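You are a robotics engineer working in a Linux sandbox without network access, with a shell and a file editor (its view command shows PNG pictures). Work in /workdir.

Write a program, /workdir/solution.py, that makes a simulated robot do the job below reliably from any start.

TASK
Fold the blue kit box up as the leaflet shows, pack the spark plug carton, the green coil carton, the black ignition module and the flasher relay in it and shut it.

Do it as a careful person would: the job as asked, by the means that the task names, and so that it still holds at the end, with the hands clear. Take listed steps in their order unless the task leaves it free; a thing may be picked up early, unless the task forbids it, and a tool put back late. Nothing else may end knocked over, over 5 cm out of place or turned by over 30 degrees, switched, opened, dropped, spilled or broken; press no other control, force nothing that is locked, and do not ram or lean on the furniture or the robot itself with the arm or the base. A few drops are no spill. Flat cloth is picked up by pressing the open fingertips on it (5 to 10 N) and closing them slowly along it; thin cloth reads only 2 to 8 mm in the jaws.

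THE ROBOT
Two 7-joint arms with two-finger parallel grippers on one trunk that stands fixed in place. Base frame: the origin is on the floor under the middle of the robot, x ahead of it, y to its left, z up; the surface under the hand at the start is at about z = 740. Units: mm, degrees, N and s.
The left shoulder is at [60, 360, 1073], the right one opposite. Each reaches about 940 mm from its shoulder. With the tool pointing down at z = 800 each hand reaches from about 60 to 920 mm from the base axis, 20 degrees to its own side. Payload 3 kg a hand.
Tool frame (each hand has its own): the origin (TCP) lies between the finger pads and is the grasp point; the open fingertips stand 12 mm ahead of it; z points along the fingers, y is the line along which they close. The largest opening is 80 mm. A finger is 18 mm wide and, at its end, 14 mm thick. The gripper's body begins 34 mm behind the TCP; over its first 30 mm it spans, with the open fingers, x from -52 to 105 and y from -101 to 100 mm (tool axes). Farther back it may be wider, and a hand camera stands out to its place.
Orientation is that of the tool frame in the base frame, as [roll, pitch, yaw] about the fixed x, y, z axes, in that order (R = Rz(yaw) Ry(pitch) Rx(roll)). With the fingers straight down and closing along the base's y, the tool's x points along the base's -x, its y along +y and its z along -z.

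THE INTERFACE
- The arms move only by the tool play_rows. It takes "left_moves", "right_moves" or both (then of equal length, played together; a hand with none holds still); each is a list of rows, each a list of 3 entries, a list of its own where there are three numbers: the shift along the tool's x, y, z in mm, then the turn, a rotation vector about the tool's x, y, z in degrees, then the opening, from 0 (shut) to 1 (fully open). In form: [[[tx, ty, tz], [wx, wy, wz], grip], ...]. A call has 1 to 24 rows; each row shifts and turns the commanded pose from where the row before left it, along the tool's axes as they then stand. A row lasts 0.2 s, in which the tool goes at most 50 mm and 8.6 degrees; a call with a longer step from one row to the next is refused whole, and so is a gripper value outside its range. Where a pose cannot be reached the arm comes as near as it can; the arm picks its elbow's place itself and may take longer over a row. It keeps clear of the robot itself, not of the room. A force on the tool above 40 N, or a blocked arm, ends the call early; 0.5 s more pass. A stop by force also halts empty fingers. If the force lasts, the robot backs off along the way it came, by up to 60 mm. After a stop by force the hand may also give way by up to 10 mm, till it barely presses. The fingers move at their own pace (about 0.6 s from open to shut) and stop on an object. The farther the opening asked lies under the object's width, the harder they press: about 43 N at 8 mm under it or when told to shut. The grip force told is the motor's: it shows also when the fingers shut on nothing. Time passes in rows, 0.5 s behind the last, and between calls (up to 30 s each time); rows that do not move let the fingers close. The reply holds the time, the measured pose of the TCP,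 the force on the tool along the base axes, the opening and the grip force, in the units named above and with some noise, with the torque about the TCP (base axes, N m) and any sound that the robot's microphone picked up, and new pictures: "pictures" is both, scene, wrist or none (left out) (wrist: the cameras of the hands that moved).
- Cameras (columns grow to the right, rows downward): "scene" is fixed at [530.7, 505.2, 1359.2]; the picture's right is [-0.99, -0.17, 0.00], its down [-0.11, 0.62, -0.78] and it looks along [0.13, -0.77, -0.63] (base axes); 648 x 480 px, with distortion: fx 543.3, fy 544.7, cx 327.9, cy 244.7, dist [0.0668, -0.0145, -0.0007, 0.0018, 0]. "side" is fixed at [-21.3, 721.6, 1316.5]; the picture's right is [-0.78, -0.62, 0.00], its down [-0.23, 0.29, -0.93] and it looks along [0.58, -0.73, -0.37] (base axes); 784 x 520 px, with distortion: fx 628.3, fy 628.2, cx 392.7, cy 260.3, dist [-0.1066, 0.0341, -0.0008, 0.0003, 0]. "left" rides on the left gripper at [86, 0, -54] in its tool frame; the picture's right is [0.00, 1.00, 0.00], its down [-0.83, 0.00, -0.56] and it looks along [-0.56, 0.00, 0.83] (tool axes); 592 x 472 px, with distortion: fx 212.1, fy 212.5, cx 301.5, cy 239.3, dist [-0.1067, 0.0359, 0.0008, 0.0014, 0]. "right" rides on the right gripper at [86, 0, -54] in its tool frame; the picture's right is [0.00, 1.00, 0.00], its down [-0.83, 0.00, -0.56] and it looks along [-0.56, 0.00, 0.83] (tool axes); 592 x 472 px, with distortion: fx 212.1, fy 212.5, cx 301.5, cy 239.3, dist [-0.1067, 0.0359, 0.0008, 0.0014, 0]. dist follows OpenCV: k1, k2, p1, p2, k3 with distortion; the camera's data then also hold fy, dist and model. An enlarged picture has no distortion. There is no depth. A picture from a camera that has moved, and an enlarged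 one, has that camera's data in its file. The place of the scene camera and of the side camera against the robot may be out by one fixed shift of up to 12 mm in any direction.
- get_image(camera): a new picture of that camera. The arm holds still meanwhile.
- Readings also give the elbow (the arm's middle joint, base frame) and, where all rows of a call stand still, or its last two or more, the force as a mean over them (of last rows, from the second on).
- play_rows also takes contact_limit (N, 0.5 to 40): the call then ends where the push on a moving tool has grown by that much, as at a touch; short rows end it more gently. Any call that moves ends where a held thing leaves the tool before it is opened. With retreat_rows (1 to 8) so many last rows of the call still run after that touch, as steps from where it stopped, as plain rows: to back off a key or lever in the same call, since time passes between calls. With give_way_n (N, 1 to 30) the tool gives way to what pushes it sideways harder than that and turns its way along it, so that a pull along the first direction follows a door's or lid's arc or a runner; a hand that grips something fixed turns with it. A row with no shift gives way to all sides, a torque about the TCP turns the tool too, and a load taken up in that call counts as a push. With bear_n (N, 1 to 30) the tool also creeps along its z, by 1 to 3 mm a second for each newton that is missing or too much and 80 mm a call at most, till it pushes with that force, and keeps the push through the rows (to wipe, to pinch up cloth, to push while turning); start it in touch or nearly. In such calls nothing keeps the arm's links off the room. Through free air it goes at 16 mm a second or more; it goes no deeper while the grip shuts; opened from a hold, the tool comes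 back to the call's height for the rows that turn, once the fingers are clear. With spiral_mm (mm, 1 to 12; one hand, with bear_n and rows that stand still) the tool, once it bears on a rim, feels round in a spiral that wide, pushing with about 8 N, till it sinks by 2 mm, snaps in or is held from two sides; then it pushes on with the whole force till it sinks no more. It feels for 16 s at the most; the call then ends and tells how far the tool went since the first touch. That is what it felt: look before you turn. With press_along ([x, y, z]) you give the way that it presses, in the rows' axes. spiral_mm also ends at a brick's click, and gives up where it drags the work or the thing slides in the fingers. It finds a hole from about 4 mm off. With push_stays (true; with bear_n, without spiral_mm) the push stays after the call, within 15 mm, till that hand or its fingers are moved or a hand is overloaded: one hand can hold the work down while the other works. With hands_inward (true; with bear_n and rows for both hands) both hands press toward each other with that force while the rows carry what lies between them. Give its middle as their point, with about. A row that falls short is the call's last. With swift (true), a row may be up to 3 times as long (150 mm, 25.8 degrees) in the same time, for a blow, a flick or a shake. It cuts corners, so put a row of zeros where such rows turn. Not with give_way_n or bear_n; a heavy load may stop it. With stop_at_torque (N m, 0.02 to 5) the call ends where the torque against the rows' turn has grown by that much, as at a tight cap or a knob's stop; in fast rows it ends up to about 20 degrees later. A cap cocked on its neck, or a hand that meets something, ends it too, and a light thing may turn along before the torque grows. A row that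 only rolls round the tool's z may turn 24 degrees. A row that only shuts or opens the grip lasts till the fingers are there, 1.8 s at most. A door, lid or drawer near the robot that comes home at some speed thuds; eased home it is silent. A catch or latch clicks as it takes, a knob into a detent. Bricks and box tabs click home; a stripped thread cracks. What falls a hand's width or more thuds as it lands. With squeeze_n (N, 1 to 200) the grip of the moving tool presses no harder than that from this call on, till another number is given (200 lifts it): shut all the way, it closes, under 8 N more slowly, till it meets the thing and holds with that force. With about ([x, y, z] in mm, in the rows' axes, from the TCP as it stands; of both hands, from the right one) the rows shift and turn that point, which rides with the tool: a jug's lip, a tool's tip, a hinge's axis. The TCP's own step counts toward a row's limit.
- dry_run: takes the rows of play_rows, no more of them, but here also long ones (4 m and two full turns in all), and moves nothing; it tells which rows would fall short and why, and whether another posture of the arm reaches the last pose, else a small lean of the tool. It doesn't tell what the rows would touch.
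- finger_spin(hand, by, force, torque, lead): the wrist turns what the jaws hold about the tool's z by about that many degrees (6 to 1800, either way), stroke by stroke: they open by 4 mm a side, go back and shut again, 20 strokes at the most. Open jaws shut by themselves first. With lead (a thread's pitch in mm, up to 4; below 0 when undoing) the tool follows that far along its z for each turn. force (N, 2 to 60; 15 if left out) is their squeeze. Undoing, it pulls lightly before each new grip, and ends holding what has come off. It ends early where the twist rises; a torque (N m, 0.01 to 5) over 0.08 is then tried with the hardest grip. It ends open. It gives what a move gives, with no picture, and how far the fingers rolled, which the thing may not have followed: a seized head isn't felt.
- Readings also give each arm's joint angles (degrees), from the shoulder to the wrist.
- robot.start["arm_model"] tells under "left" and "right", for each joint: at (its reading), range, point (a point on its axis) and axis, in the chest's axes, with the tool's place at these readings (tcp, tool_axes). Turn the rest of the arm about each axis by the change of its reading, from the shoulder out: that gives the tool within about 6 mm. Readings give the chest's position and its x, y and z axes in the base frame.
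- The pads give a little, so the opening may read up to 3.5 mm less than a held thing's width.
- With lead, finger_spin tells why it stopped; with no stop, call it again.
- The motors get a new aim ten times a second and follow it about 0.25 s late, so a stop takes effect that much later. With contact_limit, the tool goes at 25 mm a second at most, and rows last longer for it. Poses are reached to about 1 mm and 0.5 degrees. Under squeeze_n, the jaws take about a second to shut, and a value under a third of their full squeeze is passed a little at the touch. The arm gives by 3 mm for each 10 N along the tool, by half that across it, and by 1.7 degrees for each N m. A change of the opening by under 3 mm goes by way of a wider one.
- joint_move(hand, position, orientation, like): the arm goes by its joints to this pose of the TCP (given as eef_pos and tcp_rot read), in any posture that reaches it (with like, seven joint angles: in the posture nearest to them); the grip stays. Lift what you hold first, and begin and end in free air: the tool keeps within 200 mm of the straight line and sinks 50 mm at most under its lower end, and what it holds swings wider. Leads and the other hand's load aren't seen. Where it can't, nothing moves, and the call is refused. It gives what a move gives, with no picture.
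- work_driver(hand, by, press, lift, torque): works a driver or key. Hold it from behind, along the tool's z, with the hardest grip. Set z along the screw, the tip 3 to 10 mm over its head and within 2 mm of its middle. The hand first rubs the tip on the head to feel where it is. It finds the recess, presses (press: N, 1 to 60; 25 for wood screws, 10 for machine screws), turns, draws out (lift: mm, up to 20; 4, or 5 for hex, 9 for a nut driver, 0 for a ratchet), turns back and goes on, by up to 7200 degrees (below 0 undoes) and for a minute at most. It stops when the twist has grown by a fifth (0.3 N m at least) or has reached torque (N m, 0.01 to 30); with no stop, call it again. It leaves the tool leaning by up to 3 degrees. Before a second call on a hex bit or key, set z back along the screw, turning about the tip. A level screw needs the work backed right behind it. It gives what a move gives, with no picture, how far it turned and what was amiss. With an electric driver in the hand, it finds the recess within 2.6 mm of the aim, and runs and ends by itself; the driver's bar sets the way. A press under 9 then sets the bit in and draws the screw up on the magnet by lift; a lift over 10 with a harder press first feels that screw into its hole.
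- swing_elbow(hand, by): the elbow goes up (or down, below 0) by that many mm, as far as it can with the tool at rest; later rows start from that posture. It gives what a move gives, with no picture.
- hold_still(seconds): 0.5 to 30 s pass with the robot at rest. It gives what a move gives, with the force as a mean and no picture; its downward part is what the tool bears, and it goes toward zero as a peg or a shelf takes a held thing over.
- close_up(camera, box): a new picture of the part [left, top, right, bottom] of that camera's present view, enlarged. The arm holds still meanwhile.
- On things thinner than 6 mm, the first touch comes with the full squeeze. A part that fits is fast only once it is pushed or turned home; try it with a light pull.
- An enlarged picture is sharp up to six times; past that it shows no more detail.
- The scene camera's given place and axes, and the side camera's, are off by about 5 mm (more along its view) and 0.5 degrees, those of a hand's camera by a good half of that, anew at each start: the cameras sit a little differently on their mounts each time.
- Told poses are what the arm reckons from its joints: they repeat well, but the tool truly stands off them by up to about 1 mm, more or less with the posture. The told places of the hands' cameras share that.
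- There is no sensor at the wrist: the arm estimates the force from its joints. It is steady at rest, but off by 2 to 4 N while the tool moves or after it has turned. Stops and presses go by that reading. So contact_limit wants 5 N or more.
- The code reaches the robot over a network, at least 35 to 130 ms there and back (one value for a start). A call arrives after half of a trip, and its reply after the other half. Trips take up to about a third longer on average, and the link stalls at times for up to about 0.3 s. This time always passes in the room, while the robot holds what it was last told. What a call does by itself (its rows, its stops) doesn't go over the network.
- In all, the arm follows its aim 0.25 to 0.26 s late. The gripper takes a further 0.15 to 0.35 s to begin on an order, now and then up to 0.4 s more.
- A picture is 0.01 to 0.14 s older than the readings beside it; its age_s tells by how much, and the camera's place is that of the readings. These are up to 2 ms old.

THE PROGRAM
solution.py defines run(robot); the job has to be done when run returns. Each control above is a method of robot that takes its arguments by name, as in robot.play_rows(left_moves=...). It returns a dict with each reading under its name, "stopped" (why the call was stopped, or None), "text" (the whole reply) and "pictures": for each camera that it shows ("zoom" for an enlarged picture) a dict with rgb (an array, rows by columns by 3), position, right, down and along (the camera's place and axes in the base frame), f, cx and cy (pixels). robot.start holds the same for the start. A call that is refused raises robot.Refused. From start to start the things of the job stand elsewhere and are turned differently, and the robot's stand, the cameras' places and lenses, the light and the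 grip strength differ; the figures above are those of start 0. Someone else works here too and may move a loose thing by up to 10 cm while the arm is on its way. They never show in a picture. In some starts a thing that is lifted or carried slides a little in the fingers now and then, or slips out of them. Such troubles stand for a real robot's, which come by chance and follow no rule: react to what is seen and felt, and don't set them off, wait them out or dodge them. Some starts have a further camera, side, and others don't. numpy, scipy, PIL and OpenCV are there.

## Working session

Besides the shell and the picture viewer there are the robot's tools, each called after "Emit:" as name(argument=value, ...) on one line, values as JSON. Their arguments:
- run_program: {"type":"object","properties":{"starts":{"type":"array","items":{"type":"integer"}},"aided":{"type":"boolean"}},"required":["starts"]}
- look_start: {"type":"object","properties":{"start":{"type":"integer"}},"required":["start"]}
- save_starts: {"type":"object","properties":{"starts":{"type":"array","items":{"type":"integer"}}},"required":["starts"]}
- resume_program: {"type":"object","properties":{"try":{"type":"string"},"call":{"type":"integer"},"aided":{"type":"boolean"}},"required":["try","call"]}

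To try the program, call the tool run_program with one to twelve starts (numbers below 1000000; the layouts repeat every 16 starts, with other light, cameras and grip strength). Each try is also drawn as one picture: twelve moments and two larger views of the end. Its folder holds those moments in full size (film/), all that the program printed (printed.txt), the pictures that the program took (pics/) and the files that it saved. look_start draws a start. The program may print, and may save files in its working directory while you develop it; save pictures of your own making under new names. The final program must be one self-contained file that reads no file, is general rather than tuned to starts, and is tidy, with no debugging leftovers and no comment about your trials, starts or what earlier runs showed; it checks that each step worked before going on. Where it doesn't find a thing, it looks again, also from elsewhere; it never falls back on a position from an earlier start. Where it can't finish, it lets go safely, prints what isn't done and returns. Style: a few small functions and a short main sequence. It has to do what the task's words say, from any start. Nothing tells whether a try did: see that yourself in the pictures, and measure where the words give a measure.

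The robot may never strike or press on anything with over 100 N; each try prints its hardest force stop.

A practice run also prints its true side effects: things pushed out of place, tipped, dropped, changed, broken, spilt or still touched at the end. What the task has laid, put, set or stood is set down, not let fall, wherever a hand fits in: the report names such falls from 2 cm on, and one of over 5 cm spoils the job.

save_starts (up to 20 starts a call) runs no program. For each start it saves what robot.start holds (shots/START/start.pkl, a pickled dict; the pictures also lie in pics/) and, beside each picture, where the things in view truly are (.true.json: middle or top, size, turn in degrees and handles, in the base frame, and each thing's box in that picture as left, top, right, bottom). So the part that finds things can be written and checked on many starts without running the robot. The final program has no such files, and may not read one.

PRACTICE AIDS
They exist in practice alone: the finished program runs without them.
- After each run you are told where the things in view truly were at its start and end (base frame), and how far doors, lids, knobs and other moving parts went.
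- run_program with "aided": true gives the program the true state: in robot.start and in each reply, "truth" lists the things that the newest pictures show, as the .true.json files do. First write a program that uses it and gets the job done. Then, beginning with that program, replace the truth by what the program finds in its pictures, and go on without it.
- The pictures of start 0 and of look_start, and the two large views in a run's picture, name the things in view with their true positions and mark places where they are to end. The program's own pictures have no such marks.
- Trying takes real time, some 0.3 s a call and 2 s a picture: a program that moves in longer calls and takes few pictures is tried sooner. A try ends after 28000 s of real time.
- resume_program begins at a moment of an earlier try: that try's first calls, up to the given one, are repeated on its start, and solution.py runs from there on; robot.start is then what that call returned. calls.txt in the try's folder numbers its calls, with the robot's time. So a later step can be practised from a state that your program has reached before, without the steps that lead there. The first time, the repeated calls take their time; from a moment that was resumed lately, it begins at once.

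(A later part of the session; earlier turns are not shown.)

```bash
cd /workdir && cat src/d_handle.py src/f_main.py
```

```text
# ---------------------------------------------------------------- keeping track

class Cell:
    """The two hands and all that is known of the table."""

    def __init__(self, robot):
        self.robot = robot
        self.left, self.right = self.hands = Hand(robot, 'left'), Hand(robot, 'right')
        self.box, self.parts, self.room = Box(WORK_POSE), kit_parts(), None

    def loose(self):
        return [part for part in self.parts if part.pose is None or not self.box.holds(part.rim(part.pose), -6)]


def astray(box, view):
    """Does much of the box's supposed outline lie on bare table, or much blue round about it?"""
    rims, cover = box.rims(view.eye), view.silhouette(*box.panels(view.eye))
    bare = (view.sample(view.maps['wood'], rims) > 0.5) & (view.edge_distance(rims) < -5)
    ring = cv2.dilate(cover, np.ones((25, 25))) - cv2.dilate(cover, np.ones((19, 19)))
    return bare.mean() > 0.07 or cv2.mean(view.maps['card'], ring)[0] > 0.18


def track(box, views, *creases):
    """Bring the box's pose and the named creases up to date.

    If that fails and there are views from both sides, search for the box, and at last doubt every crease.
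    """
    known, fallbacks = box.angles, [(True, creases), (True, [*PANELS][1:])] if len(views) > 1 else []
    for search, names in [(False, creases), *fallbacks]:
        seen = Box(box.pose, dict(known))
        if search:
            search_box(seen, views)
        fit_box(seen, views, (8, 4, 1.5) if search else (4, 1.5))
        scan_creases(seen, views, names)
        fit_box(seen, views, (2, 1))
        if not any(astray(seen, view) for view in views):
            box.pose = seen.pose
            return known.update({name: seen.angles[name] for name in names})
    raise Trouble('the box does not look as expected')


def look(box, hand, lookout, *creases):
    way = box.at(*lookout, gap=JAW)
    hand.travel(way, 90)
    hand.move(way)
    track(box, [View(hand)], *creases)


def withdraw(cell, lookouts=LOOKOUTS[0]):
    """Raise both hands to where their cameras see the whole table."""
    play({hand: hand.route(Way(np.array([*place, TABLE + 260]), tool(-X, 8), JAW), 110)
          for hand, place in zip(cell.hands, lookouts)}, roaming=True)


def survey(cell):
    """Find the box and the loose parts; from other places too if need be."""
    views, missing = [], (loose := set(cell.loose()))
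    for lookouts in LOOKOUTS:
        withdraw(cell, lookouts)
        views += [View(hand) for hand in cell.hands]
        with suppress(Trouble):
            cell.room = cell.room or find_room(views)
            track(cell.box, views[-2:])
            missing = loose - find_parts(cell, views, loose)
            if not missing:
                return None if lookouts is LOOKOUTS[0] else withdraw(cell)
    raise Trouble('cannot make out the ' + (' or the '.join(part.name for part in missing) or 'box'))


# ---------------------------------------------------------------- handling the parts

def hand_blocks(gap):
    """Opposite corners, in tool axes, of the blocks that make up a hand."""
    blocks = [((-26, -104, -130), (26, 104, -34)), ((-53, -20, -88), (-26, 20, -44)), ((78, -18, -88), (112, 18, -48)),
              ((26, -8, -105), (80, 8, -70)), ((-50, -50, -260), (50, 50, -130))]
    for sign, (half, thick, start, end) in product((1, -1), ((14, 26, -34, -6), (9, 14, -6, TIP))):
        blocks.append(((-half, sign * gap / 2, start), (half, sign * (gap / 2 + thick), end)))
    return np.sort(blocks, axis=1)


def other_rims(cell, part):
    return np.concatenate([other.rim(other.pose) for other in cell.parts if other is not part])


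def is_free(cell, way, part):
    """Is there room at this waypoint for a hand that is after the given part?"""
    room, blocks = cell.room, hand_blocks(way.gap)
    x, y, z = (np.array([corner for block in blocks for corner in product(*block.T)]) @ way.axes.T + way.place).T
    at_easel = (x > room.easel + 0.25 * (z - TABLE) - 5) & (y > room.easel_from) & (y < room.easel_to)
    if at_easel.any() or y.min() < room.wall + 7 or z.min() < TABLE + 3:
        return False
    rims = cell.box.rims(way.place)
    points = np.concatenate([rims[rims[:, 2] > TABLE + 8] - 3 * Z, other_rims(cell, part)])
    points = ((points - way.place) @ way.axes)[:, None]
    return not ((points > blocks[:, 0] - 3) & (points < blocks[:, 1] + 3)).all(2).any()


def hand_for(cell, y):
    return cell.left if y > DIVIDE else cell.right


def first_possible(cell, hand, part, choices, suits=bool):
    """Of (cost, waypoint) pairs, the cheapest waypoint that is free, suits and is in reach."""
    ways = (way for _, way in sorted(choices, key=lambda choice: choice[0]))
    return next((way for way in ways if is_free(cell, way, part) and suits(way) and hand.reaches(way)), None)


def plan_grasp(cell, hand, part, pose, square):
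    """A square grasp is upright and straight across the part's width, as the box's walls demand."""
    length, width, height, symmetry = part.shape
    place = np.r_[pose[:2], TABLE + max(22, height - 11)]
    leans, skews = ([0], [0]) if square else ((0, -10, 10, -20, 20, -30), (0, -15, 15, -30, 30))
    choices = []
    for lean, skew, heading in product(leans, skews, range(0, 360, symmetry if square else min(symmetry, 90))):
        span = width if heading % symmetry == 0 else length
        axes = tool(np.r_[polar(1, pose[2] + heading + skew), 0], lean)
        cost = abs(lean) + 1.5 * abs(skew) + span - width + hand.strain(axes) / 10
        choices += [(cost - margin, Way(place, axes, span + margin + abs(skew) / 3)) for margin in (24, 12)]
    return first_possible(cell, hand, part, [choice for choice in choices if choice[1].gap <= JAW])


def pick(cell, hand, part, square):
    """Look at the part from close above until it stays where it was seen, then grip it."""
    settled = False
    for _ in range(5):
        grasp = plan_grasp(cell, hand, part, part.pose, square)
        if grasp is None:
            raise Trouble(f'no room to grip the {part.name}')
        hand.travel(grasp, 120)
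        if settled:
            break
        before = part.pose
        if not find_parts(cell, [View(hand)], [part]):
            raise Trouble(f'the {part.name} is not where it was')
        settled = np.linalg.norm((part.pose - before)[:2]) < 12
    hand.move(Way(grasp.place + 30 * Z, step=20))
    if hand.move(grasp._replace(step=4), contact_limit=8):
        raise Trouble(f'the fingers met something beside the {part.name}')
    hand.grip(0, squeeze=35)
    if not part.shape[1] - 5 < hand.read('width') < (part.shape[1] + 7 if square else grasp.gap - 3):
        hand.grip(grasp.gap)
        raise Trouble(f'the {part.name} is not properly in the jaws')
    hand.laden = True


def held_at(hand, part, x, y, heading, floor=0):
    """The waypoint, with the camera's side turned to that heading, at which a part that has just been gripped rests at x, y."""
    spin = turn(Z, heading - 180 - hand.roll(hand.axes))
    place = spin @ (hand.place - [*part.pose[:2], 0]) + [x, y, floor]
    return Way(place, spin @ hand.axes, min(JAW, hand.read('width') + 7))


def carried_pose(hand, part, way):
    """Where a part that has just been gripped will be when the hand is at the waypoint."""
    place = way.axes @ hand.axes.T @ ([*part.pose[:2], 0] - hand.place) + way.place
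    return np.r_[place[:2], part.pose[2] + hand.roll(way.axes) - hand.roll(hand.axes)]


def clearance(cell, part, way):
    """How high the part has to be lifted to pass over what lies on its way."""
    points = np.concatenate([cell.box.rims(way.place), other_rims(cell, part)])
    distances = cdist(points[:, :2], np.linspace(part.pose[:2], way.place[:2], 30)).min(1)
    under_hand = 45 * (distances > 60) * (way.axes[2, 2] < -0.99)
    return np.max((points[:, 2] - under_hand)[distances < 140], initial=TABLE) - TABLE + 14


def put(cell, hand, part, way):
    """Carry the gripped part to the waypoint, lower it until it rests and let go."""
    if way is None:
        raise Trouble(f'no room to set the {part.name} down')
    lift, pose = clearance(cell, part, way), carried_pose(hand, part, way)
    hand.move(Way(hand.place + lift * Z, step=15))
    hand.travel(way._replace(gap=0), hand.place[2] - TABLE)
    hand.move(Way(way.place + min(lift, 60) * Z, step=25))
    hand.move(Way(way.place + 8 * Z, step=5), Way(way.place - Z, step=2.5), contact_limit=6)
    hand.grip(way.gap)
    hand.laden, part.pose = False, pose
    hand.rise(110)


def work_zone(box, part):
    """A map, 1 mm to the cell, of where the card and the hands would meet the part."""
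    goal, front = Box(WORK_POSE), -130 if box.angles['front wall'] > 70 else -190
    spans = [((-175, 175), (front, 378)), ((-35, 35), (front - 72, 0)), ((-253, 253), (225, 290))]
    if part.shape[2] > 40:  # too tall to stay under a hand's body
        spans += [((15, 80), (0, 440)), ((-60, 0), (front - 120, 0))]
    areas = [goal.point([*product(xs, ys, [0])]) for xs, ys in spans]
    for share in np.linspace(0, 2, 41):
        areas.append(Box(on_the_way(box, min(share, 1), max(share - 1, 0)), box.angles).rims(2 * TABLE * Z))
    zone = np.zeros((1400, 1100), np.uint8)
    for area in areas:
        cv2.fillConvexPoly(zone, cv2.convexHull(np.int32(area[:, :2] + (0, 900))), 1)
    return cv2.dilate(zone, np.ones((19, 19)))


def in_zone(zone, points):
    return map_coordinates(zone, (points[:, 1] + 900, points[:, 0]), order=0).any()


def parking_place(cell, hand, part):
    """The nearest waypoint that leaves the gripped part out of the way, with room for a square grasp.

    The last resort is a place on the flat blank, from where the other hand takes the part.
    """
    def can_grasp_again(way):
        return plan_grasp(cell, hand, part, carried_pose(hand, part, way) + (8, -8, 0), square=True)
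    zone, others, choices = cv2.dilate(work_zone(cell.box, part), np.ones((17, 17))), other_rims(cell, part)[:, :2], []
    for x, y, heading in product(range(530, 800, 15), range(-640, 260, 10), range(60, 301, 15)):
        if zone[y + 900, x] or hand is not hand_for(cell, y) or np.hypot(x - 60, y - 360 * hand.side) > 755:
            continue
        way = held_at(hand, part, x, y, heading)
        rim = part.rim(carried_pose(hand, part, way))
        spacing = min(50, cdist(rim[:, :2], others).min())
        if spacing > 20 and not in_zone(zone, rim) and cell.room.on_table(rim, 12).all():
            effort = np.linalg.norm(way.place - hand.place) + hand.strain(way.axes) / 3
            choices.append((effort + 100 * (heading % 90 > 0) - 20 * spacing, way))
    if max(cell.box.angles.values()) < 10:
        choices.append((np.inf, held_at(hand, part, 570, DIVIDE - 15 * hand.side, 180)))
    return first_possible(cell, hand, part, choices, can_grasp_again)


def packing_place(cell, hand, part):
    """The waypoint that leaves the gripped part in the box, as near its own slot as there is room."""
    box, others, choices = cell.box, other_rims(cell, part)[:, :2], []
    for dx, dy, spin in product(range(-120, 121, 6), range(-90, 91, 6), (0, 90, 180, 270)):
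        x, y, _ = box.point((part.slot[0] + dx, part.slot[1] + dy, 0))
        if box.holds(np.array([[x, y, 0]]), 18):
            way = held_at(hand, part, x, y, box.pose[2] + part.slot[2] + spin, CARD)
            rim = part.rim(carried_pose(hand, part, way))
            if box.holds(rim, 6) and cdist([*rim[:, :2], (x, y)], others).min() > 6:
                choices.append((np.hypot(dx, dy) + spin % 180 / 3 + hand.strain(way.axes) / 100, way))
    return first_possible(cell, hand, part, choices)


def drag(hand, way, shift, force):
    """Press on something flat and slide it over the table."""
    hand.travel(way, 70)
    hand.move(Way(way.place + 18 * Z), Way(way.place + 3 * Z, step=8))
    hand.press(force)
    hand.move(Way(hand.place + np.r_[shift, 0], step=8), bear_n=force, press_along=(hand.axes.T @ -Z).tolist())
    hand.rise(70)


def pull_out(cell, hand, part):
    """Slide a part that no grasp can reach toward the robot and away from the wall."""
    top, choices = part.rim(part.pose).mean(0), []
    for heading, lean in product(range(0, 360, 15), range(0, 41, 10)):
        axes = turn(np.cross(top, Z) / np.hypot(*top[:2]), lean) @ tool(np.r_[polar(1, heading), 0])
        choices.append((lean + hand.strain(axes) / 10, Way(top - axes @ leading_edge(axes, Z), axes, 0)))
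    way = first_possible(cell, hand, part, choices)
    if way is None:
        raise Trouble(f'cannot get at the {part.name}')
    drag(hand, way, np.clip((740 - top[0], cell.room.wall + 150 - top[1]), (-50, 0), (0, 50)), 5)


def can_grasp(cell, part, square=False):
    return plan_grasp(cell, hand_for(cell, part.pose[1]), part, part.pose, square) is not None


def relocate(cell, part, packing=False):
    """Bring a part one move nearer to being parked, or packed; a neighbour that hems it in goes first."""
    if not can_grasp(cell, part):
        close = [other for other in cell.loose() if cdist(other.rim(other.pose), part.rim(part.pose)).min() < 45]
        part, packing = next((other for other in close if can_grasp(cell, other)), part), False
    hand = hand_for(cell, part.pose[1])
    if packing and can_grasp(cell, part, square=True):
        pick(cell, hand, part, square=True)
        put(cell, hand, part, packing_place(cell, hand, part))
    elif can_grasp(cell, part):
        pick(cell, hand, part, square=False)
        put(cell, hand, part, parking_place(cell, hand, part))
    else:
        pull_out(cell, hand, part)
    survey(cell)


def clear_table(cell):
    """Move the loose parts out of the way of the folding."""
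    for _ in range(8):
        parts = [part for part in cell.loose() if in_zone(work_zone(cell.box, part), part.rim(part.pose))]
        if not parts:
            return
        relocate(cell, max(parts, key=lambda part: (can_grasp(cell, part), part.shape[2])))
    raise Trouble('parts still lie in the way')


# ---------------------------------------------------------------- placing the box

def on_the_way(box, slid, turned):
    """The box's pose once these shares of the shift and of the turn to the work pose are made; it swerves round the easel."""
    degrees = wrap(WORK_POSE[2] - box.pose[2])
    middle = box.point(MIDDLE) + slid * misplacement(box) - abs(degrees) / 5 * np.sin(np.pi * turned) * X
    yaw = box.pose[2] + turned * degrees
    return np.r_[(middle - turn(Z, yaw) @ MIDDLE)[:2], yaw]


def misplacement(box):
    return Box(WORK_POSE).point(MIDDLE) - box.point(MIDDLE)


def slide_blank(cell):
    """Slide the flat blank to where both hands reach it."""
    box = cell.box
    for _ in range(6):
        clear_table(cell)
        shift = misplacement(box)[:2]
        if np.linalg.norm(shift) < 25:
            return
        drag(cell.right, Way(box.point(MIDDLE) + (TIP + CARD) * Z, tool(-X), JAW), DRAG_GAIN * shift, 7)
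        box.pose[:2] += shift
        survey(cell)
    raise Trouble('the blank will not slide into place')


def square_up(cell):
    """Take the box by an upright side and bring it to the work pose."""
    box, hand = cell.box, cell.right
    for _ in range(4):
        clear_table(cell)
        degrees = wrap(WORK_POSE[2] - box.pose[2])
        if abs(degrees) < 5 and np.linalg.norm(misplacement(box)) < 18:
            return
        end = max(SIDES, key=lambda end: box.angles[f'{end} side'])
        outward, upward = polar(40, box.angles[f'{end} side'])
        point, axes = (SIDES[end] * (86 + outward), 0, upward), tool(Y if degrees > 0 else -Y)
        ways = [Box(on_the_way(box, share, share)).at(point, axes, 0 * Z, step=10) for share in np.linspace(0, 1, 13)]
        hand.travel(ways[0]._replace(gap=30), 90)
        hand.move(ways[0])
        hand.grip(0)
        hand.move(*ways, swing=4)
        hand.grip(30)
        box.pose = np.array(WORK_POSE, float)
        survey(cell)
    raise Trouble('the box will not turn into place')


def calibrate(cell):
    """Learn how each camera sits on its hand from three views of the flat blank."""
    for hand in cell.hands:
        views = []
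        for camera_side, y, height in ((Y, 90, 110), (X, 40, 190), (-Y, -30, 110)):
            hand.travel(Box(WORK_POSE).at((0, y, height), tool(camera_side)))
            views.append(View(hand))
        withdraw(cell)
        fit_mount(hand, cell.box, views)
        if any(astray(cell.box, view) for view in views):
            hand.mount = np.zeros(6)
            raise Trouble('the views of the blank do not agree')


# ---------------------------------------------------------------- the job

STEPS = {'sliding the blank into reach': slide_blank, 'calibrating the cameras': calibrate, 'folding the sides': fold_sides,
         'folding the front ears': fold_front_ears, 'locking the front wall': fold_front, 'folding the back ears': fold_back_ears,
         'raising the back wall': fold_back_wall, 'folding the wings and the flap': fold_wings_and_flap,
         'lifting the lid off the table': fold_back_wall, 'packing the parts': pack, 'shutting the lid': shut_lid}


def let_go(cell):
    """Set down what a hand holds, and lift both hands clear."""
    for hand in cell.hands:
        with suppress(Trouble, cell.robot.Refused):
            if hand.laden and hand.read('width') > 10:
                hand.move(Way(np.r_[hand.place[:2], TABLE + TIP + 3], step=4), contact_limit=6)
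            if hand.gap < 10:
                hand.grip(min(JAW, hand.read('width') + 8))
        hand.laden = False
    with suppress(Trouble, cell.robot.Refused):
        play({hand: [Way(hand.place + 60 * Z, step=10)] for hand in cell.hands})


def attempt(cell, step):
    """Look the table over and do a step; after trouble, let go and begin it again."""
    for tries_left in reversed(range(TRIES)):
        try:
            survey(cell)
            if cell.box.angles['far side'] > 70 and cell.box.angles['back wall'] < 15:
                square_up(cell)
            return step(cell)
        except (Trouble, cell.robot.Refused):
            let_go(cell)
            if not tries_left:
                raise


def run(robot):
    cell = Cell(robot)
    for done, step in enumerate(STEPS.values()):
        try:
            attempt(cell, step)
        except (Trouble, robot.Refused) as trouble:
            print(f'Stopped: {trouble}. Not done: {", ".join(list(STEPS)[done:])}.')
            break
    with suppress(Trouble, robot.Refused):
        withdraw(cell)
```

```bash
cd /workdir && cat src/e_fold.py
```

```text
# ---------------------------------------------------------------- folding

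FROM_BACK, FROM_FRONT = tool(Y, 22), tool(-Y, 22)  # leaning apart keeps the two forearms clear of each other
FRONT_LOOKOUT = (0, -130, 130), FROM_FRONT
LID_LOOKOUT = (0, 260, 110), FROM_BACK
AT_FLAP = 32 * X, tool(X, 20)
LID_CREASES = 'back wall', 'lid', 'flap'


def hold(box, hand, point, axes, force):
    """Press the box down with open fingers, so that it stays put while the other hand works."""
    touch = box.at(point, axes, (9, 0, TIP), JAW, 5)
    hand.travel(touch)
    hand.move(Way(touch.place + 15 * Z), touch)
    hand.press(force)


def fingertip(box, name, offset, axes):
    """A maker of waypoints for the fingers' leading edge, given as (outward, upward) from a panel's crease."""
    panel = PANELS[name]
    contact = leading_edge(axes, panel.out)
    return lambda outward, upward, step=40: box.at((panel.hinge + outward) * panel.out + upward * Z + offset, axes, contact, 0, step)


def prise(hand, tip, length, end):
    """Press the fingertips against the edge of a flat panel, and take it up along an arc that far."""
    hand.travel(tip(length + 7, 62), 75)
    hand.move(tip(length + 7, 20), tip(length + 6, 4, 8), tip(length + 6, -1.5, 2), tip(length - 6, -1.5, 2.5), Way(), squeeze_n=200)
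    hand.move(*[tip(*polar(length - 6, angle), 4) for angle in range(4, end + 1, 4)])
    hand.move(tip(length + 4, polar(length - 6, end)[1], 12))


def fold_up(cell, name, offset, axes, end, seconds):
    """Fold a panel that lies on the table, and hold it bent past its goal, since the card springs back."""
    box, hand, panel = cell.box, cell.right, PANELS[name]
    length = max(np.dot(panel.outline, panel.out[:2])) - panel.hinge
    tip = fingertip(box, name, offset, axes)
    if box.angles[name] < 14:
        prise(hand, tip, length, 52)
    else:
        hand.travel(tip(length + 6, 62), 75)
    under = [tip(u + 0.5, max(5, v - 8), 6) for u, v in (polar(length - 2, angle) for angle in range(14, 90, 6))]
    over = [tip(*polar(length - 11, angle) + polar(CARD / 2, angle - 90) + (0, CARD / 2)) for angle in np.linspace(92, end, 10)]
    hand.move(tip(length + 6, 6, 12), *under, *over)
    if seconds:
        cell.robot.hold_still(seconds=seconds)
    hand.move(*over[::-2], tip(30, length - 7), tip(30, 62))


def pinch_ear(cell, name):
    """Pinch a front ear and swing it far into the tray; pushed, it would tip its side over and jam."""
    box, hand, sign = cell.box, cell.left, SIDES[name.split()[0]]

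    def pinch(angle, gap=0):
        spin = turn(Z, -sign * angle)
        return box.at((86.5 * sign, -72, 36) - 45 * spin @ Y, spin @ tool(-Y), gap=gap, step=20)
    start = box.angles[name]
    hand.travel(pinch(start, 40), 85)
    hand.move(pinch(start, 40))
    hand.grip(0, squeeze=20)
    hand.move(*map(pinch, np.linspace(start, 154, 22)))
    cell.robot.hold_still(seconds=8)
    hand.move(*map(pinch, np.linspace(154, 88, 10)))
    hand.grip(24)


def push_ear(cell, name):
    """Push a back ear round the end of its side, far into the tray."""
    hand, panel, outside = cell.right, PANELS[name], SIDES[name.split()[0]] * X

    def tip(angle, above=0, step=10):
        (cos, sin), crease = polar(1, angle), 86 * outside + panel.hinge * panel.out + (36 + above) * Z
        along, normal = cos * panel.out - sin * outside, cos * outside + sin * panel.out
        return cell.box.at(crease + 44 * along + normal * (CARD / 2 + np.abs(normal) @ (14, 9, 0)), FROM_BACK, gap=0, step=step)
    hand.travel(tip(-32), 85)
    hand.move(tip(-32, step=20), *[tip(angle) for angle in np.linspace(-20, 154, 17)])
    cell.robot.hold_still(seconds=12)
    hand.move(tip(130), tip(105), tip(80), tip(80, 35, 20))


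def fold_until(cell, hand, name, least, lookout, fold, *details):
    """Fold a panel until the hand's camera, from the lookout, finds it standing at the least angle."""
    box = cell.box
    for tries_left in (2, 1, 0):
        look(box, hand, lookout, *branch(name))
        if box.angles[name] >= least:
            return
        if tries_left:
            fold(cell, name, *details)
            box.angles[name] = least + 8
    raise Trouble(f'the {name} does not stand')


def fold_side(cell, name):
    """The tray is alike at both ends, so this also works on a blank that lies the wrong way round."""
    facing = -np.sign(cell.box.axes()[0, 0])
    axes = tool(facing * Y, 22)
    if cell.box.angles[name] < 80:
        hold(cell.box, cell.left, facing * (9 * X - 108 * Y), tool(facing * X), 27)
        lookout = 70 * PANELS[name].out + (0, 120 * facing, 130), axes
        fold_until(cell, cell.right, name, 80, lookout, fold_up, 54 * facing * Y, axes, 159, 15)


def fold_sides(cell):
    first, second = sorted(SIDES, key=lambda end: cell.box.point(SIDES[end] * X)[0])
    fold_side(cell, f'{first} side')
    survey(cell)
    square_up(cell)
    fold_side(cell, f'{second} side')


def fold_front_ears(cell):
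    hold(cell.box, cell.right, (0, 178, 0), FROM_BACK, 25)
    for end in SIDES:
        fold_until(cell, cell.left, f'{end} front ear', 75, ((0, -60, 110), FROM_FRONT), pinch_ear)


def roll_point(wall, roll, reach):
    """(outward, upward) of a point on the inner wall, with the front wall and the roll beyond it at these angles."""
    return polar(52, wall) + polar(reach, wall + roll)


def lift_front(cell, name):
    prise(cell.left, fingertip(cell.box, name, -12 * X, tool(X, -20)), 108.5, 60)


def roll_front(box, hand):
    """One finger raises the front wall and rolls the inner wall over the ears; then the jaws draw the two together."""
    def finger(outward, upward, step=6, gap=30, tilt=0):
        spin = turn(X, tilt)
        return box.at((-18, -74.5, 0) + spin @ (0, -outward, upward), spin @ tool(X), (0, -gap / 2 - 14, TIP), gap, step)
    raising = (15, 0), (17, 14), (22, 28), (30, 30), (40, 30), (50, 30), (60, 30)
    rolling = (70, 30), (80, 30), (90, 30), (90, 50), (90, 70), (90, 90)
    if box.angles['wall top'] + box.angles['inner wall'] < 75:
        hand.travel(finger(118, 70), 85)
        hand.move(finger(115, 12, 40), *[finger(*roll_point(wall, roll, 54) - (0, 12)) for wall, roll in raising],
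                  *[finger(*roll_point(wall, roll, 40) + (0, (roll - 30) / 15)) for wall, roll in rolling])
    else:  # rolled before and sprung back: the jaws straddle it and rock it upright
        hand.travel(finger(-52, 85, gap=46, tilt=40), 110)
        hand.move(finger(-52, 85, 40, 46, 40), *[finger(-52, 46, 6, 46, tilt) for tilt in (40, 30, 20, 10)], finger(-57, 46, 3, 46))
    hand.move(finger(-41, 40, 1.5), finger(-41, 26, 4))
    for gap in (24, 18, 13, 8):
        with suppress(Slip):
            hand.move(finger(-12.5 - gap, 26, 4, gap), *[Way()] * 4, squeeze_n=200)


def seat_tabs(box, hand):
    """Pinch the double wall ever lower until its tabs stand over their slots, then press them in with the palm."""
    for height in (26, 19, 8):
        hand.grip(20)
        hand.undrift()
        hand.move(box.at((-18, -70.5, height), tool(X), step=4))
        with suppress(Slip):
            hand.grip(0)
    for gap in (0, 10):
        with suppress(Slip):
            hand.press(20, gap)
    hand.move(Way(hand.place + 20 * Z, gap=20, step=5))


def fold_front(cell):
    box, hand, creases = cell.box, cell.left, branch('front wall')
    hold(box, cell.right, (61, 113, 0), tool(X), 25)
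    fold_until(cell, hand, 'front wall', 10, FRONT_LOOKOUT, lift_front)
    if sum(box.angles[name] for name in creases) < 245:
        roll_front(box, hand)
    else:
        hand.travel(box.at((-18, -70.5, 26), tool(X), gap=20), 85)
    box.angles.update(dict.fromkeys(creases, 90))
    cell.right.rise(40)
    for _ in range(3):
        if hand.clicks < 2:
            seat_tabs(box, hand)
    withdraw(cell)
    look(box, hand, FRONT_LOOKOUT, *creases)
    if hand.clicks < 2 or box.angles['front wall'] < 80:
        raise Trouble('the tabs have not clicked into their slots')
    box.angles.update(dict.fromkeys([*creases, 'near front ear', 'far front ear'], 90))


def hold_front_wall(cell):
    look(cell.box, cell.left, FRONT_LOOKOUT)
    hold(cell.box, cell.left, (0, -78, 53), tool(-Y, 30), 12)


def fold_back_ears(cell):
    hold_front_wall(cell)
    for end in SIDES:
        fold_until(cell, cell.right, f'{end} back ear', 80, ((0, 80, 110), FROM_BACK), push_ear)


def lid_point(wall, lid, reach):
    """A point on the lid's middle line, with the back wall and the lid at these angles."""
    return np.r_[0, (74.5, CARD / 2) + polar(52.5, wall) + polar(reach, wall + lid)]


def hold_lid(cell):
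    """Hold the lid flat on the table; if it stands up, ease it down first."""
    box, hand, raised = cell.box, cell.right, cell.box.angles['back wall']
    if raised > 8:
        hold_front_wall(cell)
        arc = [box.at(lid_point(wall, 0, 110) + Z, tool(Y), gap=0, step=10) for wall in np.linspace(raised + 12, 0, 6)]
        hand.travel(arc[0], 220)
        hand.move(*arc)
        hand.travel(box.at(*LID_LOOKOUT))
    hold(box, cell.left, (0, 139, 0), FROM_FRONT, 25)
    box.angles.update({'back wall': 0, 'lid': 0})


def lift_flap(cell, name):
    prise(cell.right, fingertip(cell.box, name, *AT_FLAP), 45, 52)


def swing_by_flap(box, hand):
    """Scoop the flap's edge into the jaws and swing the lid up, pulled taut so that only the back wall's crease gives."""
    def pinch(wall, flap, gap=0, reach=35, step=10):
        point = lid_point(wall, 0, 142) + np.r_[45, polar(reach, wall + flap)]
        return box.at(point, turn(X, max(wall + flap, 76 - wall) - 90) @ tool(X), 0 * Z, gap, step)
    start, bend = box.angles['back wall'] + 0.75 * box.angles['lid'], box.angles['flap'] + 0.25 * box.angles['lid']
    hand.travel(pinch(start, max(bend, 27), 26, 46), 85 + 4 * start)
    hand.move(pinch(start, max(bend, 27), 26, 46), pinch(start, bend + 30, 18, step=3),
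              *[pinch(start + lift, bend + 33, 18, step=5) for lift in (4, 12)])
    hand.grip(0, squeeze=20)
    hand.move(*[pinch(wall, np.interp(wall - start, (12, 48), (bend + 33, bend / 2)), 0, np.interp(wall - start, (12, 30), (35, 40)))
                for wall in np.linspace(start + 12, 92, 14)])
    hand.robot.hold_still(seconds=10)
    hand.move(*[pinch(wall, bend, 0, 40) for wall in (75, 65, 55, 45)])
    hand.grip(48)
    hand.move(pinch(45, bend, 48, 75))


def fold_back_wall(cell):
    box, hand = cell.box, cell.right
    if box.angles['flap'] < 15:
        hold_lid(cell)
        fold_until(cell, hand, 'flap', 15, LID_LOOKOUT, lift_flap)
    hold_front_wall(cell)
    swing_by_flap(box, hand)
    box.angles['back wall'] = 35
    look(box, hand, ((30, 220, 245), tool(X)), *LID_CREASES)
    if box.angles['back wall'] < 25:
        raise Trouble('the back wall is not creased')


def fold_wings_and_flap(cell):
    """The flap is only creased lightly: its spring against the front wall is what keeps the lid shut."""
    hold_lid(cell)
    for end in SIDES:
        fold_until(cell, cell.right, f'{end} wing', 85, LID_LOOKOUT, fold_up, 241 * Y, FROM_BACK, 156, 12)
    fold_until(cell, cell.right, 'flap', 39, LID_LOOKOUT, fold_up, *AT_FLAP, 92, 0)


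# ---------------------------------------------------------------- packing and shutting

def pack(cell):
    for _ in range(14):
        if cell.loose():
            relocate(cell, cell.loose()[0], packing=True)
    cell.left.travel(cell.box.at((0, -10, 170), tool(-Y, -10)))
    view = View(cell.left)
    for part in cell.parts:
        if part in cell.loose() or view.mean(view.maps['any'], part.corners(part.pose)) < 0.35:
            part.pose = None
            raise Trouble(f'the {part.name} is not in the box')
    cell.parts = []


def on_lid(box, wall, lid, reach=92, step=8):
    """The waypoint at which the shut fingers touch the lid's outer face."""
    axes, normal = tool(Y, 28), np.r_[0, polar(1, wall + lid - 90)]
    return box.at(lid_point(wall, lid, reach) + normal * (CARD / 2 + 9 * abs(normal @ axes[:, 0])), axes, gap=0, step=step)


def astride(box, lid, off=0, step=4):
    """The waypoint with one finger on the lid and the other behind the back wall, where it keeps the box from sliding."""
    return box.at((0, 75 + off, 45 + off), turn(X, lid - 96) @ tool(X), (0, -JAW / 2, TIP), JAW, step)


def on_flap(box, lid, flap, reach, step=6):
    """The waypoint that puts the open fingers' ends on the flap, with the lid and the flap at these angles."""
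    return box.at(lid_point(90, lid, 142) + np.r_[0, polar(reach, 90 + lid + flap)], tool(-Y, 42), (-9, 0, TIP), JAW, step)


def swing_lid(cell):
    """Push the back wall upright ahead of the lid's own crease, so that the wings pass over the ears."""
    box, hand = cell.box, cell.right
    if box.angles['lid'] < 20:
        stages = [(wall, 0, 145 - wall / 5.5) for wall in range(24, 86, 12)] + [(88, 0, 96), (90, 15, 95), (90, 30, 94)]
    else:  # shut before and sprung open
        stages = (25, 25, 95), (35, 38, 90), (49, 48, 90), (80, 50, 90)
    hold_front_wall(cell)
    hand.travel(on_lid(box, 22, 0, 168), 200)
    hand.move(on_lid(box, 22, 0, 168, 40), *[on_lid(box, *stage) for stage in stages], squeeze_n=200)
    box.angles.update({'back wall': 80, 'lid': 50})


def tuck_flap(box, left, right):
    """The right hand lowers the lid while the left, stroking up the flap, tucks it in behind the front wall."""
    aside = on_flap(box, 62, 53, 110, 40)
    left.travel(aside, 85)
    left.move(aside)
    right.move(on_lid(box, 90, 50), on_lid(box, 90, 62))
    left.move(on_flap(box, 62, 15, 70, 40), *[on_flap(box, 62, *point) for point in ((15, 36), (33, 34), (50, 30))])
    right.move(on_lid(box, 90, 50), on_lid(box, 75, 0, step=30), astride(box, 45, 20, 30), astride(box, 45), astride(box, 62))
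    left.move(*[on_flap(box, 62, *point) for point in ((72, 28.5), (87, 27), (100, 26))])
    for lid in range(63, 76, 3):
        play({left: [on_flap(box, lid, 80 + lid / 3, 36 - lid / 6, 9)], right: [astride(box, lid)]})
    left.move(on_flap(box, 75, 70, 27), aside)


def shut_lid(cell):
    box, hand = cell.box, cell.right
    swing_lid(cell)
    tuck_flap(box, cell.left, hand)
    hand.move(*[astride(box, lid, step=2) for lid in (80, 85, 90)])
    cell.robot.hold_still(seconds=15)
    box.angles.update(dict.fromkeys(LID_CREASES, 88))
    hand.move(astride(box, 70, 5), astride(box, 50, 40, 10), astride(box, 60, 110, 30))
    cell.robot.hold_still(seconds=8)
    hand.rise(250)
    look(box, hand, ((170, 0, 130), tool(X, 15)), *LID_CREASES)
    if box.angles['back wall'] + box.angles['lid'] < 174:
        raise Trouble('the lid has sprung open')
```

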